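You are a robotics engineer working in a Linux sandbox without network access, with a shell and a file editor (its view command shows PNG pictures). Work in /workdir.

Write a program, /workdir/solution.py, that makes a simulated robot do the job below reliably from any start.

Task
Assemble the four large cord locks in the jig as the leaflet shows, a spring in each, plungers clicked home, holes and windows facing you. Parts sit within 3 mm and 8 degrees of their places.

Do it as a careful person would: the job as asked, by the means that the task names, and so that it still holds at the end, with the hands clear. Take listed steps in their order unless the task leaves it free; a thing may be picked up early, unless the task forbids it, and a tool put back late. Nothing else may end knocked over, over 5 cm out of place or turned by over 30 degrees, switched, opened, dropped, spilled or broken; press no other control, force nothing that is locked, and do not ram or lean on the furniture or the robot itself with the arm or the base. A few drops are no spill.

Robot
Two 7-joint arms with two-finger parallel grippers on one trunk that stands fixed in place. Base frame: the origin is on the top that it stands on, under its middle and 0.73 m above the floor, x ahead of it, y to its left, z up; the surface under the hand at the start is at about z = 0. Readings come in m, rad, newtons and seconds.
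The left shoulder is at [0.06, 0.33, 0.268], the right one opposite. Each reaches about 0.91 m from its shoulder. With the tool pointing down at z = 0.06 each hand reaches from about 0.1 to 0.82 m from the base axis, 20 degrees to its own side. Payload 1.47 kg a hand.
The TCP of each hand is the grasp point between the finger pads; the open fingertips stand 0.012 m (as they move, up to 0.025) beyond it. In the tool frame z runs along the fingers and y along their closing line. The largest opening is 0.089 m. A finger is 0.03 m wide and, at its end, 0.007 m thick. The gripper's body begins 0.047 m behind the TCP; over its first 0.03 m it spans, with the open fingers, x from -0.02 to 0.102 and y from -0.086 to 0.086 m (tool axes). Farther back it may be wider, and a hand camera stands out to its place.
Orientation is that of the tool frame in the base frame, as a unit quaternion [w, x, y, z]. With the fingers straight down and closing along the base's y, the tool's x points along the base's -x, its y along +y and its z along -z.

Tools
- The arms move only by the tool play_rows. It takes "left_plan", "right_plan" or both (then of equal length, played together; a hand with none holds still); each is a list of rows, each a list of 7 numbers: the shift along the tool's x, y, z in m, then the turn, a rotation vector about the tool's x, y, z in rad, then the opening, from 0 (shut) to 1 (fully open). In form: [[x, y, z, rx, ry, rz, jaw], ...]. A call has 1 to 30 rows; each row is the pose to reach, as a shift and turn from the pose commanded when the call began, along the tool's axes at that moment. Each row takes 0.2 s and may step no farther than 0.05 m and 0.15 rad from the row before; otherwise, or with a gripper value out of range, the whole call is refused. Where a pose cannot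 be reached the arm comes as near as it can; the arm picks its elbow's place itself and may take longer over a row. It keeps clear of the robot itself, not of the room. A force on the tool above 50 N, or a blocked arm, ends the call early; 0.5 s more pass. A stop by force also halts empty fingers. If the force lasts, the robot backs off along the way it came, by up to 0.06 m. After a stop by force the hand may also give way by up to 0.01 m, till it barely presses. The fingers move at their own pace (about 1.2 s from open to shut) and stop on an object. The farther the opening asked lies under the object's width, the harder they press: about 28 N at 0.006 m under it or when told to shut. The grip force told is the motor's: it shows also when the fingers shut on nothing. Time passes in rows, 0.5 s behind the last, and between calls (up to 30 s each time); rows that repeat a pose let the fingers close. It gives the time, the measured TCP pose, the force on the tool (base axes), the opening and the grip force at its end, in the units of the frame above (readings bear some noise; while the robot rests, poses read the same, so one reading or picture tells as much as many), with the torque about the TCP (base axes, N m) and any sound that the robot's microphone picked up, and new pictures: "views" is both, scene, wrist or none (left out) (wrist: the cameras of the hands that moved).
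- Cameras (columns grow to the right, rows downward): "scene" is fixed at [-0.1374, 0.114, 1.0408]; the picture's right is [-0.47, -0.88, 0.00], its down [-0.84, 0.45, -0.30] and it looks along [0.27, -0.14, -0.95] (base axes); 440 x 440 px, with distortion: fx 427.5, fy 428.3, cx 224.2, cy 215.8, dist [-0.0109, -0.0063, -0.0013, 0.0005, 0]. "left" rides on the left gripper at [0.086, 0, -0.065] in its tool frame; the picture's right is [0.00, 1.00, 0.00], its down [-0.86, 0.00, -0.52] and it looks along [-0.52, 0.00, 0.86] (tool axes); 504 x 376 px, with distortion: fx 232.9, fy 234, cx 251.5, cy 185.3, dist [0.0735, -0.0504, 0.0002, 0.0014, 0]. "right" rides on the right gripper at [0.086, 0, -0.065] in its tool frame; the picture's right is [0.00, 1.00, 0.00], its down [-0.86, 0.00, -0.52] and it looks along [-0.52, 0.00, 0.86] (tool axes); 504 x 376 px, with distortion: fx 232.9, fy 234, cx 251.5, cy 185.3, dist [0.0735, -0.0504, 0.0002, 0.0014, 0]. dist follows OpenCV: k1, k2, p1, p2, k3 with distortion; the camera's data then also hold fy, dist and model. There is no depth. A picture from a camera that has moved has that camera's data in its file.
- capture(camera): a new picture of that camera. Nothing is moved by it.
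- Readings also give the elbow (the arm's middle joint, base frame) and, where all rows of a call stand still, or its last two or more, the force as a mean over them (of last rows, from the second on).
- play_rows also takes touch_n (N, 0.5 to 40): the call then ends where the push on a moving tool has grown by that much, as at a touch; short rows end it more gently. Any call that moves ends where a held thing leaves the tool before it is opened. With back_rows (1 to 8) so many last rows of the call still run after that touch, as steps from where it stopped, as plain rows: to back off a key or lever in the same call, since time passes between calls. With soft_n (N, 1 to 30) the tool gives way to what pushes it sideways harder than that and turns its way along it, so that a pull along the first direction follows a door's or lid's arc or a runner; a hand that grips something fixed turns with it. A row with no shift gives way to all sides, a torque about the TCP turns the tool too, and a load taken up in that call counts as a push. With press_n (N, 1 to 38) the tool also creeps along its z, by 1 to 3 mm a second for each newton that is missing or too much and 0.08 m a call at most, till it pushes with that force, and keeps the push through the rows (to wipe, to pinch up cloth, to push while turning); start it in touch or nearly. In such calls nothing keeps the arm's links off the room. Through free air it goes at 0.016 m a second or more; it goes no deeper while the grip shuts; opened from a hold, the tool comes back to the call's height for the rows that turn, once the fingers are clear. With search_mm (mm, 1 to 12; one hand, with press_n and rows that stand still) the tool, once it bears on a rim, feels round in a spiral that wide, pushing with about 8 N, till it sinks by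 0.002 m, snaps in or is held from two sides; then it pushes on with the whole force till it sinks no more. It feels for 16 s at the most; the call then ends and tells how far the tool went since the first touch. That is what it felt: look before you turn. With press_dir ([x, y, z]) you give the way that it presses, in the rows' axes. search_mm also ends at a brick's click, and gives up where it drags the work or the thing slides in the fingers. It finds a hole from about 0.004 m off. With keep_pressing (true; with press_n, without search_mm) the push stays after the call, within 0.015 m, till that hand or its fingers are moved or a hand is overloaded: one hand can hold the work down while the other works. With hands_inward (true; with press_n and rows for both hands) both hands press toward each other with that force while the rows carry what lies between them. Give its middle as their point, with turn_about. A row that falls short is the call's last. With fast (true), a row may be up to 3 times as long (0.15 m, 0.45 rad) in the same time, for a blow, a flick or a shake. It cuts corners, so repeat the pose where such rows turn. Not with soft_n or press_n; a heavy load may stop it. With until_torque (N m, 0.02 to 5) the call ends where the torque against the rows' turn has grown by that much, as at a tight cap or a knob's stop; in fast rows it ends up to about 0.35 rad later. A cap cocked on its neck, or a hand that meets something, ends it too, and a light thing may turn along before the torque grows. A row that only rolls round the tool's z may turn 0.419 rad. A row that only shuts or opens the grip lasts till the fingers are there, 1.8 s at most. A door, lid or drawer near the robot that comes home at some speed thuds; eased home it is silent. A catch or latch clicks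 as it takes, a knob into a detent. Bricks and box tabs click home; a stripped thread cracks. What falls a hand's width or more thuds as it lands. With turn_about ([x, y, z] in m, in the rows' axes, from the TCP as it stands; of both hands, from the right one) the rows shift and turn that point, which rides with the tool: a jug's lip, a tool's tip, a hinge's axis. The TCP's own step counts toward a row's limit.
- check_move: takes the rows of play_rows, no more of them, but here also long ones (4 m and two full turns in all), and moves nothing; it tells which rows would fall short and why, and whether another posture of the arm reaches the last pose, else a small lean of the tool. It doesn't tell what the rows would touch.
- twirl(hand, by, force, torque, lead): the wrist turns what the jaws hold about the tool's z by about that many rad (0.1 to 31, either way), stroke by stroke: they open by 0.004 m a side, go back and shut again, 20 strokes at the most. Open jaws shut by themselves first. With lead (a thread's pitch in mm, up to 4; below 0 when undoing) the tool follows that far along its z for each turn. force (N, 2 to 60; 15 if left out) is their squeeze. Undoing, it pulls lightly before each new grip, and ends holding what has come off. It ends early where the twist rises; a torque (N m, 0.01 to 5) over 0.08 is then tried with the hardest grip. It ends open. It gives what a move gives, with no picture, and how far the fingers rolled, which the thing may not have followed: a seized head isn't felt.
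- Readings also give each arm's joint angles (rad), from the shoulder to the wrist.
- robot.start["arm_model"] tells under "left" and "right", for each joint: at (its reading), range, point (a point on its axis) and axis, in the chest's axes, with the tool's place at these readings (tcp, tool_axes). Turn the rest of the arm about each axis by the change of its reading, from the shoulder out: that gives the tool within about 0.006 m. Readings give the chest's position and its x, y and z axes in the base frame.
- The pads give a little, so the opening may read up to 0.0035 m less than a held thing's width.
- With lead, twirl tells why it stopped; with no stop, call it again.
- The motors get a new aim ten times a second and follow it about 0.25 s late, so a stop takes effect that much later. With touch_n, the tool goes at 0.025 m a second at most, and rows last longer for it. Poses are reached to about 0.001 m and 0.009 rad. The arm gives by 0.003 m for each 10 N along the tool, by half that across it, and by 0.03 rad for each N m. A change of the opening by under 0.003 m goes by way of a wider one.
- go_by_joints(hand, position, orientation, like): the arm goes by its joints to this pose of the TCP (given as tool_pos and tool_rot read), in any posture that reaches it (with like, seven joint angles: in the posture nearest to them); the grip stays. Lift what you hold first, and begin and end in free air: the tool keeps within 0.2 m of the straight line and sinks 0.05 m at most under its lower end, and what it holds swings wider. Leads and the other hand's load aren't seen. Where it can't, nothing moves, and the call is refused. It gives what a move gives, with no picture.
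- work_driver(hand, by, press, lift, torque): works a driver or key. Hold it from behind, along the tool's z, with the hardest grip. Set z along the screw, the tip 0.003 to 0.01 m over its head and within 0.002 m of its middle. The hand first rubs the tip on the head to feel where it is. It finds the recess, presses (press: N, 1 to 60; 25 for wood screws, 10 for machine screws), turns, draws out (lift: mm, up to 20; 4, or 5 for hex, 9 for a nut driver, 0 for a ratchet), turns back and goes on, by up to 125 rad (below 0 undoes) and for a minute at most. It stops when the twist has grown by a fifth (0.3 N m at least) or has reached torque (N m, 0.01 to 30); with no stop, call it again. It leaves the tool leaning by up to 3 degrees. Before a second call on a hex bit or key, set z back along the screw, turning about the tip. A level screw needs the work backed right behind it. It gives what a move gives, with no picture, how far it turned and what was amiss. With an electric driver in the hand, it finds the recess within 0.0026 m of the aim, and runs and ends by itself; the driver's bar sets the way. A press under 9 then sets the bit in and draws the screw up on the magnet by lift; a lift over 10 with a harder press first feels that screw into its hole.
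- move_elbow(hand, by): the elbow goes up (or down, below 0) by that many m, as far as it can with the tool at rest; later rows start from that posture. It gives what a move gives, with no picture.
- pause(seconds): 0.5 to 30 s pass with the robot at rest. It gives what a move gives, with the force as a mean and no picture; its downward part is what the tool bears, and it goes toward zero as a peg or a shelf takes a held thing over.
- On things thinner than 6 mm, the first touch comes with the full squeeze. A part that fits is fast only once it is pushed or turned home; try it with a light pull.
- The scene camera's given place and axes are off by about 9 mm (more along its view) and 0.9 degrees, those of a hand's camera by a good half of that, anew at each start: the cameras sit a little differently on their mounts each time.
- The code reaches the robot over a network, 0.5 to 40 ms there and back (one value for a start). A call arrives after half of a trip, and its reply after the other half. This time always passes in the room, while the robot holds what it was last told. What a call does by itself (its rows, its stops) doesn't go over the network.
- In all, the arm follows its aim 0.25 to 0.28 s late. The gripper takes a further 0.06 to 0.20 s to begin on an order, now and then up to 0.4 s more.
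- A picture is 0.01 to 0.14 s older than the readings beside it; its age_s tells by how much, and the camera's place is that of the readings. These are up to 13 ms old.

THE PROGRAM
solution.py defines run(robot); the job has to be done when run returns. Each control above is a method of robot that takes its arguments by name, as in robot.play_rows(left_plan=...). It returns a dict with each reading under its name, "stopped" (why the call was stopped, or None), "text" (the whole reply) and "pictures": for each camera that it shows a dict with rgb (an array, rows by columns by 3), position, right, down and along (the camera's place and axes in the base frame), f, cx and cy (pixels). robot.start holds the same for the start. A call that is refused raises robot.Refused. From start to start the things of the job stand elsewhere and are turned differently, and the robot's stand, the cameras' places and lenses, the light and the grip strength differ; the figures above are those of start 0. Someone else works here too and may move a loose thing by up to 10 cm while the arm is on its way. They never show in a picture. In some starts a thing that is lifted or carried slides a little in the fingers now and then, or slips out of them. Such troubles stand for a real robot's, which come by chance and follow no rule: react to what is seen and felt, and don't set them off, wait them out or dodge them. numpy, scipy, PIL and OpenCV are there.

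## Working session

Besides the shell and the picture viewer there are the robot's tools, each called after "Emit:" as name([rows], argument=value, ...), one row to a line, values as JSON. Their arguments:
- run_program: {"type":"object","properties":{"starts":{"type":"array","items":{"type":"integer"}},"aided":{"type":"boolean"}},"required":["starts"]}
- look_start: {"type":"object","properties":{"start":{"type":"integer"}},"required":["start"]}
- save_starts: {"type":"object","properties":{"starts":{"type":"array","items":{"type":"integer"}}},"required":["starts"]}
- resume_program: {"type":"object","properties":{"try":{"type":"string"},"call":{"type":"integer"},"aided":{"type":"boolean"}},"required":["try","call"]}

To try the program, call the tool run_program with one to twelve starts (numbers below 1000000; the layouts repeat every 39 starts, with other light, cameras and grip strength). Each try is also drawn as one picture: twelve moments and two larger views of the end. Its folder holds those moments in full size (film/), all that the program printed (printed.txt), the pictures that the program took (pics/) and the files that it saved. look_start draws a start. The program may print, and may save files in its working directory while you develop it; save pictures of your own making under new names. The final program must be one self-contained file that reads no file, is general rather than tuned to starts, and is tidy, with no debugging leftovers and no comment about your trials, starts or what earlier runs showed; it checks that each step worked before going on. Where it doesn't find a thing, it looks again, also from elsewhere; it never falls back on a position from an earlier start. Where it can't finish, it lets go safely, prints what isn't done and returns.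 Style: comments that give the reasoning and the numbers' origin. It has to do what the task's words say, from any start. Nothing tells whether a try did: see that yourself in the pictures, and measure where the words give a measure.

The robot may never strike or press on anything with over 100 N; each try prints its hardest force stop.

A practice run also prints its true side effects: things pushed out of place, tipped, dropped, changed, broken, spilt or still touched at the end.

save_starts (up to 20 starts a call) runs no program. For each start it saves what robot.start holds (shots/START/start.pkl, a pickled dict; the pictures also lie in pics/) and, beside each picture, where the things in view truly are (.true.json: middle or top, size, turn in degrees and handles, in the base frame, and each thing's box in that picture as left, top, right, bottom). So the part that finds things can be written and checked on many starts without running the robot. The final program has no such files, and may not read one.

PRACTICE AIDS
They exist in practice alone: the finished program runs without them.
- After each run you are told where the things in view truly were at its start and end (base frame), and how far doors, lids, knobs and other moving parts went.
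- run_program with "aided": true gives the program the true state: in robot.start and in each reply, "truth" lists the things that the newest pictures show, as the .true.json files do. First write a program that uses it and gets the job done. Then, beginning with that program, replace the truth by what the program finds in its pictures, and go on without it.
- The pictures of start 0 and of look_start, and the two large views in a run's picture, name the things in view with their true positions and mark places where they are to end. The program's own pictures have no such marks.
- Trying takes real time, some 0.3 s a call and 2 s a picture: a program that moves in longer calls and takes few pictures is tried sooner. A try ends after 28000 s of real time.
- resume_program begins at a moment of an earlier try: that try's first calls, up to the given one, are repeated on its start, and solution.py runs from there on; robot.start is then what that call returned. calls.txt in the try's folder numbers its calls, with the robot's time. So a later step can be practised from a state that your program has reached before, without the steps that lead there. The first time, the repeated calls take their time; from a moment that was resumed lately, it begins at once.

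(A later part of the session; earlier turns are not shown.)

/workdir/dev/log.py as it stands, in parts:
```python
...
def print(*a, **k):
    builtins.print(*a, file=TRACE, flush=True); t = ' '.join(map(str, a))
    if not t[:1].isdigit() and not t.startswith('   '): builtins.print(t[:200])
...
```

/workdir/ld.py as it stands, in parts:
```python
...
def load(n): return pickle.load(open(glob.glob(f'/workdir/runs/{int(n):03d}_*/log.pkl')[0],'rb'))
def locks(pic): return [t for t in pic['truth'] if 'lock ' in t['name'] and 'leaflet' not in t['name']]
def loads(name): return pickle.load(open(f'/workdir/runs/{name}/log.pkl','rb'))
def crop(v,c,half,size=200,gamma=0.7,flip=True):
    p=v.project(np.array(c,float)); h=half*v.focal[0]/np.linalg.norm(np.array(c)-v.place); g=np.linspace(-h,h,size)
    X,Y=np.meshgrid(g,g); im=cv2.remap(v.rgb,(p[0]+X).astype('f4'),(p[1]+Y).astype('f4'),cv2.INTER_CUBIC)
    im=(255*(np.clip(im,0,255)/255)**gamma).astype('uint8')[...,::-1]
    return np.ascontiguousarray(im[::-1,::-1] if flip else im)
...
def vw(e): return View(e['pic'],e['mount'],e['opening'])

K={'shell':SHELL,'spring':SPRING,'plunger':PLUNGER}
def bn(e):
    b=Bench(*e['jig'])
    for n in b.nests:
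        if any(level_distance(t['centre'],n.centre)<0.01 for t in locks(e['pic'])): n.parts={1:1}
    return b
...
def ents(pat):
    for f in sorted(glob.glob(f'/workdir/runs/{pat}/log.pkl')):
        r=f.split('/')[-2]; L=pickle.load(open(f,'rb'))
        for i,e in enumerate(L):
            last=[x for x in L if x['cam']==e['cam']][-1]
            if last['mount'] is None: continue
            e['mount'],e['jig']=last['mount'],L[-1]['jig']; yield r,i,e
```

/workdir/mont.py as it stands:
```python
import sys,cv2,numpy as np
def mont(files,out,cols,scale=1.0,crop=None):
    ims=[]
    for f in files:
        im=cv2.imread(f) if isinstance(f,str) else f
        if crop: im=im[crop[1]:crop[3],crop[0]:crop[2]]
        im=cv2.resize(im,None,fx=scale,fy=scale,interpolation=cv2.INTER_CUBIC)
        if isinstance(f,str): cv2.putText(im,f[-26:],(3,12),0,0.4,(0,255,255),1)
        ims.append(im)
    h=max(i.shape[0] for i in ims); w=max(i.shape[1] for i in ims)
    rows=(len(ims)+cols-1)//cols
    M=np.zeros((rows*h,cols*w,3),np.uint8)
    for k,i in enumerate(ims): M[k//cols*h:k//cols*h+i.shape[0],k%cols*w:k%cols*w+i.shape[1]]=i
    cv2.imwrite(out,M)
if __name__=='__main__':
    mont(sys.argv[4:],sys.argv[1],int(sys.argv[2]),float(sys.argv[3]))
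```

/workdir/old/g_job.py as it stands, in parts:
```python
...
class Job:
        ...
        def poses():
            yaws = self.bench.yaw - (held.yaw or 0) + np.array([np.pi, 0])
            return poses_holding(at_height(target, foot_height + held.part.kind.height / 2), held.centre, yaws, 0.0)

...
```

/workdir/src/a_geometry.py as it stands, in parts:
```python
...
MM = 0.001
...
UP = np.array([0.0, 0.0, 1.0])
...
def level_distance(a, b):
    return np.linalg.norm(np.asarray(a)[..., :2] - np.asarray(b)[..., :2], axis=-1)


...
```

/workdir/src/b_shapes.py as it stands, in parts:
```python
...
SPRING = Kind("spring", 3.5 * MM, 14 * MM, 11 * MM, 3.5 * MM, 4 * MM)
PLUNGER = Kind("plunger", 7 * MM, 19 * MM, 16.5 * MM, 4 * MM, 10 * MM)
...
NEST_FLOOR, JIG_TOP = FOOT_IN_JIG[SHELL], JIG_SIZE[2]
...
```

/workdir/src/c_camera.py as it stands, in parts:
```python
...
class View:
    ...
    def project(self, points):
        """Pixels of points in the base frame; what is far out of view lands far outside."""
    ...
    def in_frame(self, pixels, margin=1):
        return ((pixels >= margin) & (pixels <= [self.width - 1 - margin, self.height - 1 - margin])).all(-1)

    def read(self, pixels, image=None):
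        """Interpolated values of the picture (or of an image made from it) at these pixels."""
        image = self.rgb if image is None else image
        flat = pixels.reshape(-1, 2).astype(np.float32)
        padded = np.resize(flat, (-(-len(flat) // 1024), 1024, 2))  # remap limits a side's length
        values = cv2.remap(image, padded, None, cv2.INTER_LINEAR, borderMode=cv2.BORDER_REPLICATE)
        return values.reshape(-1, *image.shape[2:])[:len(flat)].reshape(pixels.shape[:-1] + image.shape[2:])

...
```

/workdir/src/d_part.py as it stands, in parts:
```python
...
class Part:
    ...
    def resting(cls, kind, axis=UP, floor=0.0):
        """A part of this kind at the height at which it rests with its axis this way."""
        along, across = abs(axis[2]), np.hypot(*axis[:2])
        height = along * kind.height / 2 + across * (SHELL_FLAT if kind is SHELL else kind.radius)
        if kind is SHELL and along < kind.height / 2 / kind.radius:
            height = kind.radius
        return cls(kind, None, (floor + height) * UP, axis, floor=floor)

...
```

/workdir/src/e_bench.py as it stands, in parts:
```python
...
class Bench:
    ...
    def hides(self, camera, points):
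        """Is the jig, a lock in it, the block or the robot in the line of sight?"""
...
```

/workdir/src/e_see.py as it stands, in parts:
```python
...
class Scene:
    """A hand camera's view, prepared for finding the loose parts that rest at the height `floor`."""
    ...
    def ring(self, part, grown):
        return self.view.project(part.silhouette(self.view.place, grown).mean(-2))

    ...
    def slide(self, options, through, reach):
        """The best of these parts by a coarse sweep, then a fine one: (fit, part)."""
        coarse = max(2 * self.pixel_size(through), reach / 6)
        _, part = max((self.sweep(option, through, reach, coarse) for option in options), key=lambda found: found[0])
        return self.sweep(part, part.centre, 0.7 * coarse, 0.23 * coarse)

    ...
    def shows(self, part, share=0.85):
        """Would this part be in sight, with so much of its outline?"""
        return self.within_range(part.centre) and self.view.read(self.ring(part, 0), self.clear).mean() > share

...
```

```bash
cd /workdir; cat src/j_job.py; cat dev/log.py dev/x_provoke.py build.py; cat ld.py
```

```text
# ---------------------------------------------------------------- the job

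class Job(Handler):
    """Each part is put in and then checked in a picture; what a check finds amiss is put right, or taken out again."""

    MOST_TURNS = 16            # of putting in and checking, for one part of one lock; it takes two if all goes well
    MOST_ASKEW = 5 * DEG       # the task allows 8 degrees, and a picture tells a shell's turn to within 2
    ROCKING = 28 * DEG         # a spring leans by up to 42 degrees, and tips back from under 27

    def bring_over(self, nest, foot_height):
        """Hold the part over the nest, its hole along the jig's front-to-back line. Returns that pose."""
        arm, held = self.main, self.main.held
        askew = 0 if held.hole is None else wrap(bearing(tool_axes(np.r_[0, 0, 0, 0, arm.grip_pitch]) @ held.hole), np.pi)
        poses = poses_holding(at_height(nest.centre, foot_height + held.kind.height / 2), held.centre,
                              self.bench.yaw - askew + np.array([np.pi, 0]), arm.grip_pitch)
        poses = poses[self.room(arm, poses, arm.opening) > 1 * MM]
        chosen = self.travel(arm, poses)
        if chosen is None:
            raise Setback(f"nest {nest.number} is out of reach")
        return poses[chosen]

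    def put_shell(self, nest):
        """The fingers cannot enter the nest: they let go just above the jig."""
        arm = self.main
        over = self.bring_over(nest, JIG_TOP + 6 * MM)
        arm.feel_for(shifted(over, (JIG_TOP + 1 * MM - hand_corners(over, arm.opening)[:, 2].min()) * UP))
        self.let_go(arm)

    def put_spring(self, nest):
        """Its fall drives it into the pocket at the bottom of the bore."""
        self.bring_over(nest, SHELL_TOP + 6 * MM)
        self.let_go(self.main)

    def put_plunger(self, nest):
        arm, gap = self.main, 4 * MM
        over = self.bring_over(nest, SHELL_TOP + gap)
        if arm.feel_for(shifted(over, -(gap + 5 * MM) * UP)) > 2.5 * MM:
            raise Setback(f"the plunger does not enter shell {nest.number}")
        # It clicks at about 5 N. The aim is 4 mm too deep, as the arm gives and the plunger may slide in the pads.
        for force in (9, 14):
            arm.straight(shifted(over, (FOOT_IN_JIG[PLUNGER] - SHELL_TOP - gap - 4 * MM) * UP), touch_n=force)
            if "snap" in str(arm.reply.get("heard")):
                break
        self.let_go(arm)

    def study_shell(self, nest):
        """Close looks at the shell in a nest, which is a loose part on the map from then on. None if there is none."""
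        shell = replace(nest.parts.pop(SHELL), hole=heading(self.bench.yaw))
        self.bench.add(shell)
        try:
            return self.study(shell)
        except Setback:
            nest.expect(SHELL)
            raise

    def check_shell(self, nest):
        study = self.study_shell(nest)
        if study is None:
            self.lost_near(nest.centre, dropped=True)
            raise Setback(f"there is no shell in nest {nest.number}")
        shell = study.part
        if shell.colour == nest.colour and shell.upright and abs(wrap(bearing(shell.hole) - self.bench.yaw, np.pi)) < self.MOST_ASKEW:
            self.bench.forget(shell)
            nest.parts[SHELL] = nest.part_in_place(SHELL)
            nest.unchecked.discard(SHELL)
        else:
            print(f"The shell in nest {nest.number} does not sit right; taking it out again.")
            nest.expect(SHELL)
            self.move_into_open(study)

    def check_spring(self, nest):
        arm = self.main
        yaws, pitches = grid(np.arange(12) * 30 * DEG, np.array([-12, 0]) * DEG).T
        goals = poses_holding(at_height(nest.centre, 0.12), MOUNT_PLACE, yaws, pitches)
        goals = goals[(self.room(arm, goals, arm.opening) > 5 * MM) & (hand_corners(goals, arm.opening)[..., 2].min(1) > LOOK_HEIGHT)]
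        if self.travel(arm, goals[np.argsort(arm.effort(goals) + goals[:, 4] / (4 * DEG))]) is None:
            raise Setback(f"shell {nest.number} cannot be looked into")
        spring = see_spring(arm.view(), nest)
        if spring is None:
            del nest.parts[SPRING]
            self.lost_near(nest.centre, dropped=True)
            raise Setback(f"there is no spring in shell {nest.number}")
        if spring.upright:
            nest.unchecked.discard(SPRING)
        else:
            print(f"The spring in shell {nest.number} leans; rocking the shell.")
            self.rock(nest, bearing(spring.axis))

    def rock(self, nest, way):
        """Take the shell up, tilt it to and fro this way so that its spring tips into the pocket, and put it back."""
        arm = self.main
        study = self.study_shell(nest)
        try:
            if not (study and study.part.upright and self.pick(arm, study, self.jig_grasps(study.part, nest, way))):
                raise Setback(f"shell {nest.number} cannot be gripped")
        finally:
            nest.expect(SHELL)
        spots = np.vstack([nest.centre, self.free_spots()])
        spots = at_height(spots[np.argsort(level_distance(spots, nest.centre))], arm.clear_height + 0.02)
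        pitches = arm.grip_pitch + self.ROCKING * np.array([0, 1, -1, 1, -1, 0])
        swings = poses_holding(spots[:, None], arm.held.centre, np.full((len(spots), 1), arm.pose[3]), pitches)
        swings = swings[(self.room(arm, swings.reshape(-1, 5), arm.opening).reshape(len(spots), -1) > 10 * MM).all(1)]
        chosen = self.travel(arm, swings[:, 0], look=False)
        if chosen is not None:
            for pose in swings[chosen, 1:]:
                arm.straight(pose)
        self.put_shell(nest)

    def check_plunger(self, nest):
        arm, home, opening = self.main, nest.parts[PLUNGER], 0.06
        stances, yaws = grid(np.arange(3), self.bench.yaw + np.array([205, 155, 25, -25, 180, 0]) * DEG).T
        poses = self.close_poses(home, self.STANCES[stances.astype(int)], yaws)
        if self.travel(arm, poses[(self.room(arm, poses, opening) > 6 * MM) & would_see(poses, opening, home.centre)], opening) is None:
            raise Setback(f"lock {nest.number} cannot be looked at")
        plunger = see_plunger(self.scene(arm, NEST_FLOOR), nest)
        if plunger is None:
            del nest.parts[PLUNGER]
            self.lost_near(nest.centre, dropped=True)
            raise Setback(f"there is no plunger in shell {nest.number}")
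        if plunger.centre[2] < home.centre[2] + 1.5 * MM:  # one that only rests on its spring stands 3 mm higher
            nest.unchecked.discard(PLUNGER)
            return
        print(f"The plunger in shell {nest.number} is not home; taking it out again.")
        self.survey()
        plunger.floor = SHELL_TOP
        grasps = self.relay_grasps(arm, plunger)
        grasp = self.hover(arm, plunger, grasps)
        if grasp is None:
            raise Setback(f"the plunger in shell {nest.number} cannot be gripped")
        self.take_up(arm, plunger, grasp, grasps.width)
        del nest.parts[PLUNGER]
        nest.expect(SPRING)
        self.set_down(arm, arm.grip_pitch)

    def take_turn(self, kind, nest):
        put, check = {SHELL: (self.put_shell, self.check_shell), SPRING: (self.put_spring, self.check_spring),
                      PLUNGER: (self.put_plunger, self.check_plunger)}[kind]
        if kind in nest.parts:
            check(nest)
        else:
            self.fetch(kind, nest)
            put(nest)
            nest.expect(kind)

    def recover(self):
        """After a setback: get the hands clear and empty, and look for what they have lost."""
        for arm in self.arms:
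            lost, arm.held = (None, arm.held) if arm.grips else (arm.held, None)
            arm.lift()
            if arm.held:
                self.set_down(arm, arm.grip_pitch)
            if lost:
                self.lost_near(arm.place, dropped=True)
                for nest in self.bench.nests:  # it may have fallen in
                    if level_distance(nest.centre, arm.place) < 0.04 and (lost.kind is SHELL or SHELL in nest.parts):
                        nest.expect(lost.kind)
                self.survey()

    def assemble(self):
        """All shells, then all springs, then all plungers. A lock that is stuck does not hold up the others."""
        self.locate_jig()
        tasks = [(kind, nest) for kind in FOOT_IN_JIG for nest in self.bench.nests]
        turns, upset = dict.fromkeys(tasks, 0), False
        while True:
            stuck = {nest for kind, nest in tasks if turns[kind, nest] >= self.MOST_TURNS and not nest.has(kind)}
            task = next(((kind, nest) for kind, nest in tasks if not nest.has(kind) and nest not in stuck), None)
            if task is None:
                break
            turns[task] += 1
            try:
                if upset:
                    self.recover()
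                    upset = False
                else:
                    self.take_turn(*task)
            except Setback as setback:
                print(f"Setback: {setback}.")
                turns[task] += self.MOST_TURNS * isinstance(setback, DeadEnd)
                upset = True
        for arm in self.arms:
            self.park(arm)
        for kind, nest in tasks:
            if not nest.has(kind):
                print(f"Not done: the {kind.name} of lock {nest.number}.")


def run(robot):
    Job(robot).assemble()


# ================= development shim: logging =================
import pickle, sys, time, traceback
np.set_printoptions(suppress=True, precision=4, linewidth=200)
_view_init = View.__init__
def _vi(self, picture, *a, **k):
    _view_init(self, picture, *a, **k); self.picture = picture
View.__init__ = _vi
import builtins
TRACE = open('trace.txt', 'w'); BRIEF = []
def print(*a, **k):
    builtins.print(*a, file=TRACE, flush=True); t = ' '.join(map(str, a))
    if not t[:1].isdigit() and not t.startswith('   '): builtins.print(t[:200])
LOG = []; POSES = []; LIMIT = globals().get('LIMIT', 1800); NOTE = {}
def _stack():
    f = sys._getframe(2); names = []; loc = {}
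    while f is not None and f.f_code.co_name != 'run':
        n = f.f_code.co_name
        if n not in ('follow', 'call', '<genexpr>', '<listcomp>', 'assemble', 'travel', 'move'): names.append(n)
        for k in ('part', 'nest', 'arm'):
            if k in f.f_locals and k not in loc: loc[k] = f.f_locals[k]
        f = f.f_back
    return names[::-1], loc
def lock_truth(reply):
    return [t for t in reply.get('truth', []) if 'lock ' in t['name'] and 'leaflet' not in t['name']]
def _pack(p): return p and dict(kind=p.kind.name, colour=p.colour, centre=p.centre.copy(), axis=p.axis.copy(), hole=None if p.hole is None else p.hole.copy(), belief=p.belief)
def _say(p): return f"{p} {(p.centre*1000).round(1)} b{p.belief:.1f}" + ('' if p.hole is None else f" y{wrap(bearing(p.hole)-np.pi/2,np.pi)/DEG:.1f}") + ('' if p.upright else f" axis{p.axis.round(2)}")
class Spy:
    def __init__(s, robot):
        s.r = robot; s.start = robot.start; s.Refused = robot.Refused; s.n = 0; s.t0 = time.time(); s.job = None
        for c, p in s.start['pictures'].items(): p['truth'] = s.start.get('truth', [])
    def __getattr__(s, name):
        def call(*a, **kw):
            if time.time() - s.t0 > LIMIT: raise SystemExit
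            t = time.time(); rep = getattr(s.r, name)(*a, **kw); s.n += 1
            names, loc = _stack(); side = 'left' if 'left_plan' in kw else 'right'
            head = f"{s.n} [{t-s.t0:.0f}+{time.time()-t:.1f}] {'/'.join(names)}"
            if name == 'check_move':
                if 'every row is in reach' not in rep: print(head, side, 'REFUSED', [v[v.find('('):][:110] for k, v in rep.items() if 'short' in k])
                return rep
            extra = {k: (v[:90] if isinstance(v, str) else v) for k, v in rep.items() if v and (k in ('stopped', 'heard') or 'short' in k)}
            if name == 'play_rows':
                R = Rotation.from_quat(np.roll(rep[side + '_tool_rot'], -1)).as_matrix(); p = pose_of(rep[side + '_tool_pos'], R)
                POSES.append((side, p, rep[side + '_joint angles'], rep[side + '_elbow']))
                print(head, f"t{rep['t']:.0f}", side[0], len(kw[side + '_plan']), (p[:3] * 1000).round(1), (wrap(p[3:]) / DEG).round(1), 'o', rep[side + '_opening'], 'g', rep[side + '_grip_force'], 'F', rep[side + '_wrist_force'], extra or '')
                if not rep['stopped'] and s.job and 'touch_n' not in kw and ('short' in rep['text'] or 'could not' in rep['text']): print('     TEXT', rep['text'][:300].replace('\n', ' '))
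            else: print(head, name, extra or '', [rep.get(k + '_elbow') for k in ('left', 'right')], rep.get('text', '')[:100].replace('\n', ' '))
            for c, p in rep.get('pictures', {}).items():
                p['truth'] = rep.get('truth', [])
                arm = next((a for a in s.job.arms if a.side == c), None); b = s.job.bench
                part = loc.get('part'); held = arm and arm.held; nest = loc.get('nest')
                LOG.append(dict(n=s.n, tag='/'.join(names), cam=c, pic=p, opening=rep.get(c + '_opening', 0), mount=arm and arm.mount, jig=b and (b.centre, b.yaw),
                                part=_pack(part), nest=nest and nest.number, held=_pack(held), note=dict(NOTE),
                                nests=b and [{k.name: _pack(q) for k, q in n.parts.items()} for n in b.nests]))
                if arm:
                    v = View(p); near = [t for t in lock_truth(rep) if level_distance(t['centre'], v.tool_place) < 0.02 or (part and level_distance(t['centre'], part.centre) < 0.02 and not held)
                                         or (nest and not part and level_distance(t['centre'], nest.centre) < 0.02)]
                    print('     #%d' % (len(LOG) - 1), '; '.join(f"{t['name'].split()[-1]} {t['centre']} y{wrap(t['yaw'],180):.0f} t{t['tilt']}" + (f" tool{(v.to_tool(np.array(t['centre']))*1000).round(1)}" if held else '') for t in near), f'held{(held.centre*1000).round(1)}' if held else '')
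            return rep
        return call
def _after(cls, name, say):
    f = getattr(cls, name)
    def call(self, *a, **k):
        r = f(self, *a, **k); print('      ', name, say(self, r, *a)); return r
    setattr(cls, name, call)
_after(Study, 'add', lambda s, r, *a: (f"seen {_say(s.looks[-1].seen)} -> {_say(s.part)} hs{s.hole_score:.2f} es{s.end_score:.2f}" if r else 'NOT SEEN'))
_after(Finder, 'update_map', lambda s, r, *a: ' '.join(f"{(p.colour or 's')[:2]}{p.kind.name[:2]}{p.belief:.0f}" for p in s.bench.parts))
_Job_init = Mover.__init__
def _ji(self, robot, *a):
    robot.job = self; _Job_init(self, robot, *a)
Mover.__init__ = _ji
_run = run
def run(robot):
    try: _run(Spy(robot))
    except SystemExit: print('WATCHDOG')
    except Exception: traceback.print_exc(file=sys.stdout); raise
    finally: pickle.dump(LOG, open('log.pkl', 'wb')); pickle.dump(POSES, open('poses.pkl', 'wb'))

_rng = np.random.default_rng()
def _put_spring(self, nest):
    arm = self.main
    over = self.bring_over(nest, SHELL_TOP + 6 * MM)
    yaws, pitches = grid(arm.pose[3] + _rng.uniform(-1.2, 1.2, 6), np.array([28, -28]) * DEG).T
    poses = poses_holding(at_height(nest.centre, SHELL_TOP + 4.5 * MM), arm.held.centre, yaws, arm.grip_pitch + pitches)
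    poses = poses[self.stands_well(arm, poses)]
    if len(poses):
        arm.straight(shifted(poses[0], 0.01 * UP)); arm.feel_for(poses[0])
    self.let_go(arm)
Job.put_spring = _put_spring
_see_spring = see_spring
def see_spring(view, nest):
    s = _see_spring(view, nest); t = [t for t in lock_truth(view.picture) if 'spring' in t['name'] and level_distance(t['centre'], nest.centre) < 0.012]
    print('SPRING', nest.number, s and ('upright' if s.upright else 'leans'), [x['tilt'] for x in t]); return s
LIMIT = 2400
import sys,glob
mode=sys.argv[1] if len(sys.argv)>1 else 'dev'
s=''.join(open(f).read() for f in sorted(glob.glob('src/*.py')))
if mode=='stub': s+=open('dev/stub.py').read()
for extra in sys.argv[2:]: s+=open(extra).read()
if mode!='final': s+=open('dev/log.py').read()
compile(s,'solution.py','exec'); open('solution.py','w').write(s); print(mode,len(s.splitlines()),'lines')
import os
os.environ['OMP_NUM_THREADS']=os.environ['OPENBLAS_NUM_THREADS']='1'
import glob,pickle,sys,time
exec(''.join(open(f).read() for f in sorted(glob.glob('/workdir/src/*.py'))))
from mont import mont
np.set_printoptions(suppress=True,precision=4,linewidth=200)
def load(n): return pickle.load(open(glob.glob(f'/workdir/runs/{int(n):03d}_*/log.pkl')[0],'rb'))
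def locks(pic): return [t for t in pic['truth'] if 'lock ' in t['name'] and 'leaflet' not in t['name']]
def loads(name): return pickle.load(open(f'/workdir/runs/{name}/log.pkl','rb'))
def crop(v,c,half,size=200,gamma=0.7,flip=True):
    p=v.project(np.array(c,float)); h=half*v.focal[0]/np.linalg.norm(np.array(c)-v.place); g=np.linspace(-h,h,size)
    X,Y=np.meshgrid(g,g); im=cv2.remap(v.rgb,(p[0]+X).astype('f4'),(p[1]+Y).astype('f4'),cv2.INTER_CUBIC)
    im=(255*(np.clip(im,0,255)/255)**gamma).astype('uint8')[...,::-1]
    return np.ascontiguousarray(im[::-1,::-1] if flip else im)
def label(im,t): cv2.putText(im,str(t),(2,12),0,0.42,(0,0,255),1); return im
RUNS=['010_start47','010_start61','011_start41','011_start43','011_start54','011_start55','011_start60','011_start62']
def true_part(e,kind,c,tol=0.015):
    T=[t for t in locks(e['pic']) if kind in t['name'] and level_distance(t['centre'],c)<tol]
    return T[0] if T else None
import os
CAL=pickle.load(open('/workdir/cal.pkl','rb')) if os.path.exists('/workdir/cal.pkl') else {}
def entries(runs=None):
    for r in runs or RUNS:
        L=loads(r); main=L[0]['cam']
        for i,e in enumerate(L):
            if e['cam']==main:
                if r in CAL: e['mount'],e['jig']=CAL[r][0],CAL[r][1:]
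                else: last=[x for x in L if x['cam']==main][-1]; e['mount'],e['jig']=last['mount'],last['jig']
                yield r,i,e
def vw(e): return View(e['pic'],e['mount'],e['opening'])

K={'shell':SHELL,'spring':SPRING,'plunger':PLUNGER}
def bn(e):
    b=Bench(*e['jig'])
    for n in b.nests:
        if any(level_distance(t['centre'],n.centre)<0.01 for t in locks(e['pic'])): n.parts={1:1}
    return b
def pmap(f,items):
    import multiprocessing as mp
    cv2.setNumThreads(1)
    with mp.Pool(2) as p: return p.map(f,items,chunksize=4)

def mk(d): return d and Part(K[d['kind']],d['colour'],d['centre'],d['axis'],d['hole'],d['belief'])
def ents(pat):
    for f in sorted(glob.glob(f'/workdir/runs/{pat}/log.pkl')):
        r=f.split('/')[-2]; L=pickle.load(open(f,'rb'))
        for i,e in enumerate(L):
            last=[x for x in L if x['cam']==e['cam']][-1]
            if last['mount'] is None: continue
            e['mount'],e['jig']=last['mount'],L[-1]['jig']; yield r,i,e
```

```bash
cd /workdir; ls runs | tr '\n' ' '; echo; cat p5.py; cat ev.py; cat why.py; python - <<'E'
from ld import *
L=loads('020_start67'); print(len(L)); 
for t in L[0]['pic']['truth']: print(t)
E
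```

```text
002_start1 004_start0 005_start0 006_start0 007_start0 008_start0 009_start0 010_start47 010_start54 010_start61 011_start41 011_start43 011_start54 011_start55 011_start60 011_start62 012_start41 013_start55 014_start55 015_start60 016_start55 017_start42 017_start44 017_start46 017_start48 018_start42 018_start44 018_start46 018_start48 018_start49 018_start52 019_start52 019_start54 019_start57 019_start60 019_start61 019_start63 020_start52 020_start54 020_start60 020_start63 020_start64 020_start65 020_start66 020_start67 
from ld import *
from p1 import groups
def work(g):
    key,L=g; kind=K[L[0][2]]; c=L[0][3]; st=Study(Part(kind,None,c)); t=true_part(L[0][1],kind.name,c); o=[]
    for i,e,_,_ in L:
        ok=st.add(Scene(vw(e),bn(e))); p=st.part
        o.append((ok,p.kind.name,p.tilt/DEG,bearing(p.axis)/DEG,st.end_score,level_distance(p.centre,c)*1000,np.nan if p.hole is None or not t else wrap(bearing(p.hole)/DEG-t['yaw']-90,180)))
    return f"{key[0][2:3]}/{key[0][-2:]}/{L[0][0]}",kind.name,t and t['tilt'],o
if __name__=='__main__':
    R=pmap(work,list(groups().items()))
    for n,k,t,o in R:
        if t is None: continue
        if t>5 and k!='spring' or any(not x[0] or x[1]!=k or abs(x[2]-t)>15 for x in o): print(n,k,t,' | '.join(f"{'' if x[0] else 'NO '}{x[1][:2]} t{x[2]:.0f} y{x[3]:.0f} e{x[4]:.1f} d{x[5]:.1f}" for x in o))
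    print('end score upright',np.percentile([o[-1][4] for n,k,t,o in R if k=='plunger' and t==0],[0,10,50]))
    for kk in K: print(kk,'pos',np.percentile([o[-1][5] for n,k,t,o in R if k==kk and t==0],[50,90,100]),'yaw',np.nanpercentile(np.abs([o[-1][6] for n,k,t,o in R if k==kk and t==0]+[0]),[50,90,100]))
# compact event list of a trace
import sys,re
L=open(f'runs/{sys.argv[1]}/trace.txt').read().splitlines(); a,b=(int(x) for x in sys.argv[2:4]) if len(sys.argv)>3 else (0,9999); n=0; o=[]
for l in L:
    m=re.match(r'(\d+) \[(\d+)\+([\d.]+)\] (\S*) (.*)',l)
    if m: n=int(m[1])
    if not a<=n<=b: continue
    if m:
        k=m[4].split('/'); p=re.search(r' ([lr]) \d+ \[([^]]*)\] \[([^]]*)\]',m[5]); pp=p and p[1]+','.join(f'{float(x):.0f}' for x in (p[2]+' '+p[3]).split())
        if 'can_follow' in k: o.append('X')
        elif 'raise_elbow' in k: o.append('E')
        elif 'park' in k: o.append('P')
        elif k[-1]=='look_somewhere_new': o.append('s'+p[1])
        elif k[-1]=='go_close': o.append('c')
        elif k[-1]=='set_jaw' and 'take_up' in k: o.append(f"{n}:GRIP({pp} {re.search(r' o (\S+) g (\S+)',m[5])[0]})")
        elif k[-1]=='set_jaw': o.append(f"{n}:{'DOWN' if 'set_down' in k else k[0].upper()}({pp})\n")
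        if 'heard' in m[5]: o.append(re.search(r"'heard': '[^']*'",m[5])[0][9:])
    elif l.startswith(('Setback','The ')): o.append(f'{n}:'+l+'\n')
    elif ' add ' in l: o.append('NO' if 'NOT' in l else re.sub(r'(\w\w)\w+ (\w\w)\w+ \[ *(\S+) +(\S+).*?\] (b\S+).*',r'\1\2(\3,\4)\5',l.split('seen ')[1].split(' ->')[0])+('T' if 'axis' in l.split('->')[1] else ''))
print(' '.join(o))
# why was a part not sighted?  why.py RUN kind x y
from ld import *
run,kind=sys.argv[1:3]; c=np.array([float(sys.argv[3]),float(sys.argv[4]),K[kind].height/2]); ims=[]; o=[]
for r,i,e in ents(run):
    v=vw(e); b=bn(e); p=v.project(c)
    if v.in_frame(p,5) and np.linalg.norm(v.place-c)<0.3 and true_part(e,kind,c) and len(ims)<14:
        for n in b.nests: n.parts={}
        sc=Scene(v,b); q=sc.best(K[kind],c,.006); cand=sc.candidates(); k=[j for j,x in enumerate(cand) if sc.covers(q,x)]
        o.append(f"#{i} {e['tag'][-9:]} d{np.linalg.norm(v.place-c)*1000:.0f} b{q.belief:.1f} {q.colour} off{level_distance(q.centre,c)*1000:.0f} shows{int(sc.shows(q))}{int(sc.within_range(c))} cand{k[:2]}")
        ims.append(label(crop(v,c,.04,150),i))
print('\n'.join(o))
while len(ims)%7: ims.append(0*ims[0])
cv2.imwrite('v/a.png',np.vstack([np.hstack(ims[i:i+7]) for i in range(0,len(ims),7)]))
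177
{'name': 'large lock shell', 'centre': [0.44, 0.263, 0.011], 'size': [0.027, 0.027, 0.022], 'yaw': 158.0, 'tilt': 0, 'foot_top_z': [0.0, 0.022]}
{'name': 'large lock shell', 'centre': [0.166, 0.284, 0.011], 'size': [0.027, 0.027, 0.022], 'yaw': 107.0, 'tilt': 0, 'foot_top_z': [0.0, 0.022]}
{'name': 'lock spring', 'centre': [0.35, 0.105, 0.007], 'size': [0.007, 0.007, 0.014], 'yaw': 167.0, 'tilt': 0, 'foot_top_z': [0.0, 0.014]}
{'name': 'large lock shell', 'centre': [0.119, 0.195, 0.011], 'size': [0.027, 0.027, 0.022], 'yaw': 115.0, 'tilt': 0, 'foot_top_z': [0.0, 0.022]}
{'name': 'lock spring', 'centre': [0.152, 0.143, 0.007], 'size': [0.007, 0.007, 0.014], 'yaw': 155.0, 'tilt': 0, 'foot_top_z': [0.0, 0.014]}
{'name': 'large lock shell', 'centre': [0.188, 0.21, 0.011], 'size': [0.027, 0.027, 0.022], 'yaw': -124.0, 'tilt': 0, 'foot_top_z': [0.0, 0.022]}
{'name': 'lock spring', 'centre': [0.184, -0.09, 0.007], 'size': [0.007, 0.007, 0.014], 'yaw': -167.0, 'tilt': 0, 'foot_top_z': [0.0, 0.014]}
{'name': 'large lock plunger', 'centre': [0.123, -0.06, 0.01], 'size': [0.014, 0.014, 0.019], 'yaw': 11.0, 'tilt': 0, 'foot_top_z': [0.0, 0.019]}
{'name': 'large lock plunger', 'centre': [0.241, 0.14, 0.01], 'size': [0.014, 0.014, 0.019], 'yaw': -53.0, 'tilt': 0, 'foot_top_z': [0.0, 0.019]}
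{'name': 'large lock plunger', 'centre': [0.211, 0.058, 0.01], 'size': [0.014, 0.014, 0.019], 'yaw': -173.0, 'tilt': 0, 'foot_top_z': [0.0, 0.019]}
{'name': 'large lock plunger', 'centre': [0.321, -0.095, 0.01], 'size': [0.014, 0.014, 0.019], 'yaw': 46.0, 'tilt': 0, 'foot_top_z': [0.0, 0.019]}
{'name': 'spring block', 'centre': [0.41, 0.12, 0.006], 'size': [0.136, 0.03, 0.012], 'yaw': -90.0, 'tilt': 0, 'foot_top_z': [0.0, 0.012]}
{'name': 'cord lock leaflet', 'centre': [0.585, 0.125, 0.133], 'size': [0.42, 0.193, 0.265], 'yaw': -91.0, 'tilt': 0, 'foot_top_z': [0.0, 0.265]}
{'name': 'red buckle body', 'centre': [0.253, -0.342, 0.006], 'size': [0.023, 0.011, 0.038], 'yaw': -80.0, 'tilt': 90, 'foot_top_z': [0.0, 0.011]}
{'name': 'black buckle body', 'centre': [0.344, -0.342, 0.007], 'size': [0.045, 0.013, 0.048], 'yaw': -82.0, 'tilt': 90, 'foot_top_z': [0.0, 0.013]}
{'name': 'stock carton', 'centre': [0.635, 0.397, 0.105], 'size': [0.08, 0.1, 0.042], 'yaw': -89.0, 'tilt': 0, 'foot_top_z': [0.084, 0.126]}
```

```bash
cd /workdir; cat > c1.py <<'E'
from ld import *
def work(run):
    out=[]
    for r,i,e in ents(run):
        v=vw(e); b=bn(e); sc=None
        for n in b.nests: n.parts={}
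        for t in locks(e['pic']):
            kind=K[t['name'].split()[-1]]; c=np.array(t['centre'])
            if kind is SPRING or c[2]>0.028 or (kind is PLUNGER and c[2]>0.012) or (t['tilt']>5): continue
            if np.linalg.norm(v.place-c)>0.3 or not v.in_frame(v.project(c),12): continue
            floor=NEST_FLOOR if c[2]>0.02 else 0.0
            if floor and any(level_distance(u['centre'],c)<0.01 and u is not t for u in locks(e['pic'])): continue
            if not floor and b.hides(v.place,c): continue
            if e['held']: continue
            if sc is None: sc={}
            if floor not in sc: sc[floor]=Scene(v,b,floor)
            s=sc[floor]; fit,p=s.slide([Part.resting(kind,UP,floor)],c,0.004)
            if not s.shows(p) or fit<0.4: continue
            inner=np.concatenate([s.ring(p,-sh*kind.radius) for sh in (0.2,0.4,0.6)]); outer=s.ring(p,5*MM)
            inner,outer=(px[v.read(px,s.clear)>0.5] for px in (inner,outer))
            if min(len(inner)/3,len(outer))<10: continue
            out.append(dict(run=r,i=i,kind=kind.name,c=c,floor=floor,d=np.linalg.norm(v.place-c),inner=v.read(inner,v.logs),outer=v.read(outer,v.logs),whole=np.median(v.logs[::4,::4].reshape(-1,3),axis=0),crop=crop(v,p.centre,.022,48,1.0),cam=e['cam']))
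    return out
if __name__=='__main__':
    import multiprocessing as mp
    runs=[r for r in sorted(os.listdir('runs')) if r[:3]>='017']
    cv2.setNumThreads(1)
    with mp.Pool(2) as p: R=sum(p.map(work,runs,chunksize=1),[])
    pickle.dump(R,open('col.pkl','wb')); print(len(R))
E
time python c1.py
```

```text
Still running in the background as job /tmp/bash_jobs.1000/9c739393a603 (pid 7141).
```

```bash
cd /workdir; python ev.py 020_start54 | cut -c1-600 | head -30; grep -n "stopped on its way" -B6 runs/020_start54/trace.txt | cut -c1-260 | head -40; grep -n "stopped on its way" -B6 runs/020_start65/trace.txt | cut -c1-260 | head -20
```

```text
P E E X X c blsh(177.1,400.7)b14.8 sl E sl E sl E sl sl E sl E sl E sl E sl sl sl sl E sl sl E sl E sl sl E E blsh(178.,401.)b12.1 67:GRIP(l184,406,29,-152,25  o 0.0268 g 8.7) E 73:DOWN(l213,552,29,-172,25)
 E c blsh(204.7,549.5)b11.0 c blsh(206.9,548.3)b13.6 blsh(205.8,550.)b14.5 83:GRIP(l207,550,32,-173,0  o 0.0267 g 8.0) E 89:TAKE_TURN(l265,444,50,-180,0)
 c blsh(264.2,442.3)b15.4 c blsh(264.7,440.8)b10.2 c besh(204.8,313.4)b8.6 X c besh(204.1,315.6)b8.8 103:GRIP(l216,316,30,180,15  o 0.0267 g 8.6) 108:DOWN(l332,215,30,-150,15)
 c besh(321.2,209.6)b6.9 besh(323.8,210.2)b8.9 115:GRIP(l326,211,33,-180,0  o 0.0267 g 8.3) 120:TAKE_TURN(l267,395,50,-179,0)
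 c besh(265.4,392.5)b9.0 E c besh(363.9,574.1)b10.5 c blpl(354.,503.5)b12.7 c stsp(205.5,453.5)b6.9 c blpl(314.2,324.3)b5.9 c bepl(180.2,254.)b4.3T c stsp(199.7,148.3)b6.6 c bepl(280.4,149.7)b8.8 c stsp(227.6,78.6)b4.4 c stsp(226.6,406.1)b2.8 c NO c NO c besh(363.6,573.3)b11.5 c NO c c NO c NO c c NO c NO sl sl E sl sl sl E sl sl E sl E sl sl E sl sl sl sl sl sl E sl E sl E sl E sl sl E sl E sl sl sl sl sl E sl sl sl E sl E sl sl sl sl E sl P sr sr E X P P c c stsp(226.3,404.6)b2.5 E c NO E E E c NO c c NO c c NO E c NO c c NO c NO c c NO c NO c NO sl sl sl E sl sl E sl E sl sl sl sl sl sl E s
 E X sl 381:Setback: the left arm was stopped on its way.
 E E X sl E X sl sl sl E sl E sl P sr sr E E sr E sr sr P c c stsp(226.2,404.3)b5.3 E c NO E c NO E c c NO E E E c NO E c bepl(179.6,254.6)b7.1 E c NO E c NO E c c NO E c c NO E c NO E c NO E c NO E c NO E E c c stsp(299.,414.6)b-2.9T E c NO E c stsp(297.8,464.4)b-2.3T E c c stsp(298.2,450.9)b-2.4T E c NO E E sl sl E sl sl E sl sl sl sl E sl sl E sl E sl E sl E sl sl
531-375 [1786+8.1] take_turn/fetch/find/look_somewhere_new t1110 l 29 [218.6 518.3  90.4] [173.1   0. ] o 0.0889 g 0.0 F [-0.1, 0.0, -0.5] 
532-     #127 shell [0.088, 0.413, 0.011] y-40 t0 
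533-       update_map ssp-4 ssp-2 ssp-5 bepl70 blpl72 ssp6 besh68 ssp-3 bepl64 ssp70 blpl72 ssp-3 ssp-3 blsh7 ssp71 ssp-4 ssp72 ssp7
534-       update_map ssp-4 ssp-2 ssp-5 bepl70 blpl72 ssp6 besh68 ssp-3 bepl64 ssp70 blpl72 ssp-3 ssp-3 blsh7 ssp71 ssp-4 ssp72 ssp7 ssp-3
535-377 [1801+6.1] take_turn/fetch/find/look_somewhere_new t1118 l 20 [-74.7 119.9 314.6] [102.5  -0.4] o 0.0889 g 0.1 F [-1.4, 0.7, -0.8] 
536-     TEXT t: 1117.8 left_tool_pos: [-0.0747, 0.1199, 0.3146] left_tool_rot: [0.0, 0.78, -0.626, 0.004] left_wrist_force: [-1.4, 0.7, -0.8] left_moment: [-0.01, -0.02, -0.03] left_opening: 0.0889 left_grip_force: 0.1 left_joint angles: [0.775, -1.281, 0.653
537:Setback: the left arm was stopped on its way.
538-378 [1807+2.0] take_turn/fetch/find/study/go_close/raise_elbow move_elbow  [[0.1208, 0.4925, 0.5094], [-0.0461, -0.2903, 0.544]] t: 1119.5 left_tool_pos: [-0.0738, 0.1199, 0.315] left_tool_rot: [-0.001, 0.78, -0.626, -0.001] left
539-379 [1810+1.2] take_turn/fetch/find/look_somewhere_new/can_follow left REFUSED ["(row 1: the arm would meet the robot's body; short by 0.008 m and 0.052 rad; another posture of the arm reache"]
540-381 [1811+5.9] take_turn/fetch/find/look_somewhere_new t1125 l 25 [302.3 326.6 201.7] [-109.9   -0.1] o 0.0889 g 0.0 F [-0.6, 0.4, -0.1] 
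541:Setback: the left arm was stopped on its way.
689-482 [2032+0.5] take_turn/fetch/find/look_somewhere_new/can_follow left REFUSED ["(row 8: the arm would meet the robot's body; short by 0.006 m and 0.052 rad; another posture of the arm reache"]
690-483 [2032+0.5] take_turn/fetch/find/look_somewhere_new/can_follow left REFUSED ["(row 19: the arm would meet the robot's body; short by 0.007 m and 0.14 rad; another posture of the arm reache"]
691-484 [2033+0.7] take_turn/fetch/find/look_somewhere_new/can_follow left REFUSED ["(row 8: the arm would meet the robot's body; short by 0.021 m and 0.105 rad; another posture of the arm reache"]
692-486 [2034+5.1] take_turn/fetch/find/look_somewhere_new t1249 l 29 [255.8 182.1  89.9] [-151.2    0.1] o 0.0888 g 0.1 F [0.0, -0.1, -0.2] 
693-     TEXT t: 1249.3 left_tool_pos: [0.2558, 0.1821, 0.0899] left_tool_rot: [0.001, 0.969, 0.249, -0.001] left_wrist_force: [0.0, -0.1, -0.2] left_moment: [-0.03, 0.01, -0.01] left_opening: 0.0888 left_grip_force: 0.1 left_joint angles: [2.569, 1.63, -1.885
694-     #147  
695:Setback: the left arm was stopped on its way.
```

```bash
cd /workdir; sed -n '525,545p' runs/020_start54/trace.txt | cut -c1-330; python - <<'E'
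import pickle,numpy as np
np.set_printoptions(suppress=True,precision=2,linewidth=200)
for r,tgt in (('020_start54',(-0.0747,0.1199)),('020_start65',(0.2558,0.1821))):
    P=pickle.load(open(f'/workdir/runs/{r}/poses.pkl','rb'))
    k=[i for i,p in enumerate(P) if abs(p[1][0]-tgt[0])<1e-3 and abs(p[1][1]-tgt[1])<1e-3][0]
    for p in P[k-3:k+4]: print(r,p[0],p[1]*[1000,1000,1000,57.3,57.3],np.array(p[2]),p[3])
E
sed -n '675,700p' runs/020_start65/trace.txt | cut -c1-250
```

```text
     #125 shell [0.088, 0.413, 0.011] y-40 t0 
       update_map ssp-4 ssp-2 ssp-5 bepl70 blpl72 ssp6 besh68 ssp-3 bepl64 ssp70 ssp70 blpl72 ssp71 ssp6 ssp-3 ssp-3 blsh7
372 [1763+5.6] take_turn/fetch/find/look_somewhere_new t1094 l 22 [350.  361.5  88.1] [119.9   0.1] o 0.0889 g 0.0 F [-0.2, 0.0, -0.1] 
373 [1769+7.1] take_turn/fetch/find/look_somewhere_new t1098 l 22 [405.4  11.5  88.5] [80.5  0.1] o 0.0889 g 0.0 F [-0.6, -0.1, 0.5] 
     #126 shell [0.088, 0.413, 0.011] y-40 t0 
       update_map ssp-4 ssp-2 ssp-5 bepl70 blpl72 ssp6 besh68 ssp-3 bepl64 ssp70 blpl72 ssp71 ssp6 ssp-3 ssp-3 blsh7 ssp71 ssp-4
375 [1786+8.1] take_turn/fetch/find/look_somewhere_new t1110 l 29 [218.6 518.3  90.4] [173.1   0. ] o 0.0889 g 0.0 F [-0.1, 0.0, -0.5] 
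     #127 shell [0.088, 0.413, 0.011] y-40 t0 
       update_map ssp-4 ssp-2 ssp-5 bepl70 blpl72 ssp6 besh68 ssp-3 bepl64 ssp70 blpl72 ssp-3 ssp-3 blsh7 ssp71 ssp-4 ssp72 ssp7
       update_map ssp-4 ssp-2 ssp-5 bepl70 blpl72 ssp6 besh68 ssp-3 bepl64 ssp70 blpl72 ssp-3 ssp-3 blsh7 ssp71 ssp-4 ssp72 ssp7 ssp-3
377 [1801+6.1] take_turn/fetch/find/look_somewhere_new t1118 l 20 [-74.7 119.9 314.6] [102.5  -0.4] o 0.0889 g 0.1 F [-1.4, 0.7, -0.8] 
     TEXT t: 1117.8 left_tool_pos: [-0.0747, 0.1199, 0.3146] left_tool_rot: [0.0, 0.78, -0.626, 0.004] left_wrist_force: [-1.4, 0.7, -0.8] left_moment: [-0.01, -0.02, -0.03] left_opening: 0.0889 left_grip_force: 0.1 left_joint angles: [0.775, -1.281, 0.653, 2.37, 0.66, 1.899, -0.115] left_elbow: [-0.1543, 0.4
Setback: the left arm was stopped on its way.
378 [1807+2.0] take_turn/fetch/find/study/go_close/raise_elbow move_elbow  [[0.1208, 0.4925, 0.5094], [-0.0461, -0.2903, 0.544]] t: 1119.5 left_tool_pos: [-0.0738, 0.1199, 0.315] left_tool_rot: [-0.001, 0.78, -0.626, -0.001] left
379 [1810+1.2] take_turn/fetch/find/look_somewhere_new/can_follow left REFUSED ["(row 1: the arm would meet the robot's body; short by 0.008 m and 0.052 rad; another posture of the arm reache"]
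381 [1811+5.9] take_turn/fetch/find/look_somewhere_new t1125 l 25 [302.3 326.6 201.7] [-109.9   -0.1] o 0.0889 g 0.0 F [-0.6, 0.4, -0.1] 
Setback: the left arm was stopped on its way.
382 [1817+1.4] take_turn/fetch/find/study/go_close/raise_elbow move_elbow  [[-0.1143, 0.3843, 0.5027], [-0.0461, -0.2903, 0.544]] t: 1126.4 left_tool_pos: [0.3025, 0.3264, 0.2015] left_tool_rot: [-0.005, 0.82, 0.573, -0.002] left_
383 [1819+0.9] take_turn/fetch/find/look_somewhere_new/raise_elbow move_elbow  [[-0.1141, 0.3872, 0.5027], [-0.0461, -0.2903, 0.544]] t: 1127.2 left_tool_pos: [0.3027, 0.3264, 0.2017] left_tool_rot: [-0.005, 0.82, 0.573, -0.001] left_
384 [1820+2.6] take_turn/fetch/find/look_somewhere_new/can_follow left REFUSED ["(row 19: the arm would meet the robot's body; short by 0.021 m and 0.175 rad; another posture of the arm reach"]
386 [1823+7.3] take_turn/fetch/find/look_somewhere_new t1133 l 25 [ 23.6 570.5  91.2] [41.9  0.1] o 0.0889 g 0.1 F [0.0, 0.8, 0.7] 
020_start54 left [ 350.    361.5    88.1  -240.12    0.1 ] [-0.36 -0.37  0.28  2.85  0.16  0.66 -1.27] [0.0098, 0.2972, 0.5589]
020_start54 left [405.4   11.5   88.5   80.51   0.09] [ 0.15  0.25  0.6   2.22 -0.22  0.73 -0.83] [0.1679, 0.2836, 0.5407]
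020_start54 left [ 218.6   518.3    90.4  -186.89    0.01] [-0.74 -0.58 -0.16  2.99 -0.13  0.73 -0.9 ] [-0.0314, 0.2569, 0.5437]
020_start54 left [ -74.7   119.9   314.6  -257.52   -0.36] [ 0.78 -1.28  0.65  2.37  0.66  1.9  -0.12] [-0.1543, 0.4941, 0.3889]
020_start54 left [ 302.3   326.6   201.7  -109.96   -0.08] [ 0.62 -0.94 -0.51  2.76 -0.42  1.29  1.65] [-0.0949, 0.4735, 0.476]
020_start54 left [ 23.6  570.5   91.2   41.95   0.13] [-1.2  -0.68 -0.64  2.97 -0.54  0.83  2.53] [-0.0252, 0.2019, 0.5205]
020_start54 left [307.   331.7   89.9  -56.05   0.05] [-0.17 -0.58  0.2   2.99  0.16  0.72  2.04] [-0.0555, 0.2977, 0.5438]
020_start65 left [369.7  866.2   91.8  -86.68  -0.07] [ 1.67 -0.72 -2.58  1.53 -0.42  1.01  0.83] [0.1115, 0.5533, 0.4593]
020_start65 left [ 429.1   357.6    90.   -158.      0.22] [ 2.    0.17 -2.06  2.58  0.25  0.67  0.12] [0.0894, 0.2863, 0.5592]
020_start65 left [ 163.4   108.     90.3  -256.62    0.09] [ 3.06  1.62 -1.89  2.86  1.28  1.71 -1.16] [-0.2274, 0.2554, 0.2679]
020_start65 left [ 255.8   182.1    89.9  -151.19    0.14] [ 2.57  1.63 -1.89  2.86  1.29  1.71  0.2 ] [-0.1579, 0.1282, 0.2661]
020_start65 left [446.8   66.    88.6  -90.98  -0.24] [ 1.85  0.76 -1.36  2.16  0.9   1.02  1.53] [0.0543, 0.1153, 0.473]
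020_start65 left [266.3  202.6   88.7  -88.55  -0.08] [ 1.08 -0.68 -0.65  2.98 -0.56  0.81  2.55] [0.0185, 0.48, 0.5202]
020_start65 left [295.5  265.4   89.4  -72.44  -0.36] [ 0.61 -0.62 -0.42  2.99 -0.36  0.76  2.4 ] [-0.0341, 0.4217, 0.5346]
468 [2021+0.8] take_turn/fetch/find/look_somewhere_new/can_follow left REFUSED ["(row 5: the arm would meet the robot's body; short by 0.024 m and 0.14 rad; another posture of the arm reaches"]
469 [2021+0.7] take_turn/fetch/find/look_somewhere_new/can_follow left REFUSED ["(row 6: the arm would meet the robot's body; short by 0.011 m and 0.07 rad; another posture of the arm reaches"]
470 [2022+1.0] take_turn/fetch/find/look_somewhere_new/raise_elbow move_elbow  [[-0.2297, 0.2563, 0.2694], [-0.0179, -0.2613, 0.548]] t: 1244.5 left_tool_pos: [0.1635, 0.108, 0.0903] left_tool_rot: [0.0, 0.785, -0.62, -0.001] left_wri
471 [2023+0.5] take_turn/fetch/find/look_somewhere_new/can_follow left REFUSED ["(row 7: the arm would meet the robot's body; short by 0.006 m and 0.052 rad; another posture of the arm reache"]
472 [2024+0.7] take_turn/fetch/find/look_somewhere_new/can_follow left REFUSED ["(row 5: the arm would meet the robot's body; short by 0.037 m and 0.105 rad; another posture of the arm reache"]
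473 [2025+0.5] take_turn/fetch/find/look_somewhere_new/can_follow left REFUSED ["(row 6: the arm would meet the robot's body; short by 0.017 m and 0.105 rad; another posture of the arm reache"]
474 [2025+0.7] take_turn/fetch/find/look_somewhere_new/can_follow left REFUSED ["(row 6: the arm would meet the robot's body; short by 0.007 m and 0.052 rad; another posture of the arm reache"]
475 [2026+0.9] take_turn/fetch/find/look_somewhere_new/can_follow left REFUSED ["(row 5: the arm would meet the robot's body; short by 0.045 m and 0.279 rad; another posture of the arm reache"]
476 [2027+0.8] take_turn/fetch/find/look_somewhere_new/can_follow left REFUSED ["(row 5: the arm would meet the robot's body; short by 0.032 m and 0.209 rad; another posture of the arm reache"]
477 [2028+0.5] take_turn/fetch/find/look_somewhere_new/can_follow left REFUSED ["(row 8: the arm would meet the robot's body; short by 0.013 m and 0.122 rad; another posture of the arm reache"]
478 [2028+0.5] take_turn/fetch/find/look_somewhere_new/can_follow left REFUSED ["(row 7: the arm would meet the robot's body; short by 0.019 m and 0.14 rad; another posture of the arm reaches"]
479 [2029+1.1] take_turn/fetch/find/look_somewhere_new/can_follow left REFUSED ["(row 5: the arm would meet the robot's body; short by 0.059 m and 0.0 rad; another posture of the arm reaches "]
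480 [2030+0.8] take_turn/fetch/find/look_somewhere_new/can_follow left REFUSED ["(row 5: the arm would meet the robot's body; short by 0.019 m and 0.07 rad; another posture of the arm reaches"]
481 [2031+0.9] take_turn/fetch/find/look_somewhere_new/raise_elbow move_elbow  [[-0.2297, 0.2563, 0.2694], [-0.0179, -0.2613, 0.548]] t: 1245.6 left_tool_pos: [0.1635, 0.108, 0.0903] left_tool_rot: [0.0, 0.785, -0.62, -0.001] left_wri
482 [2032+0.5] take_turn/fetch/find/look_somewhere_new/can_follow left REFUSED ["(row 8: the arm would meet the robot's body; short by 0.006 m and 0.052 rad; another posture of the arm reache"]
483 [2032+0.5] take_turn/fetch/find/look_somewhere_new/can_follow left REFUSED ["(row 19: the arm would meet the robot's body; short by 0.007 m and 0.14 rad; another posture of the arm reache"]
484 [2033+0.7] take_turn/fetch/find/look_somewhere_new/can_follow left REFUSED ["(row 8: the arm would meet the robot's body; short by 0.021 m and 0.105 rad; another posture of the arm reache"]
486 [2034+5.1] take_turn/fetch/find/look_somewhere_new t1249 l 29 [255.8 182.1  89.9] [-151.2    0.1] o 0.0888 g 0.1 F [0.0, -0.1, -0.2] 
     TEXT t: 1249.3 left_tool_pos: [0.2558, 0.1821, 0.0899] left_tool_rot: [0.001, 0.969, 0.249, -0.001] left_wrist_force: [0.0, -0.1, -0.2] left_moment: [-0.03, 0.01, -0.01] left_opening: 0.0888 left_grip_force: 0.1 left_joint angles: [2.569, 1.63, 
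     #147  
Setback: the left arm was stopped on its way.
487 [2039+1.5] take_turn/fetch/find/look_somewhere_new/raise_elbow move_elbow  [[-0.1305, 0.2622, 0.4934], [-0.0179, -0.2613, 0.548]] t: 1250.8 left_tool_pos: [0.2558, 0.1822, 0.0898] left_tool_rot: [0.001, 0.969, 0.248, -0.002] left_
489 [2041+4.4] take_turn/fetch/find/look_somewhere_new t1254 l 14 [446.8  66.   88.6] [-91.   -0.2] o 0.0888 g 0.1 F [0.5, -0.1, 0.1] 
     #148  
       update_map ssp1 blpl82 ssp-2 besh-0 blpl50 bepl74 ssp74 ssp-0 ssp-2 ssp2 ssp-3 ssp-4 besh2 bepl64 ssp8 ssp76 bepl74 ssp72 ssp-1
490 [2050+5.4] take_turn/fetch/find/look_somewhere_new/raise_elbow move_elbow  [[0.1201, 0.2211, 0.5372], [-0.0197, -0.2593, 0.5482]] t: 1260.2 left_tool_pos: [0.4467, 0.0659, 0.0887] left_tool_rot: [-0.001, 0.713, 0.701, 0.003] left_
```

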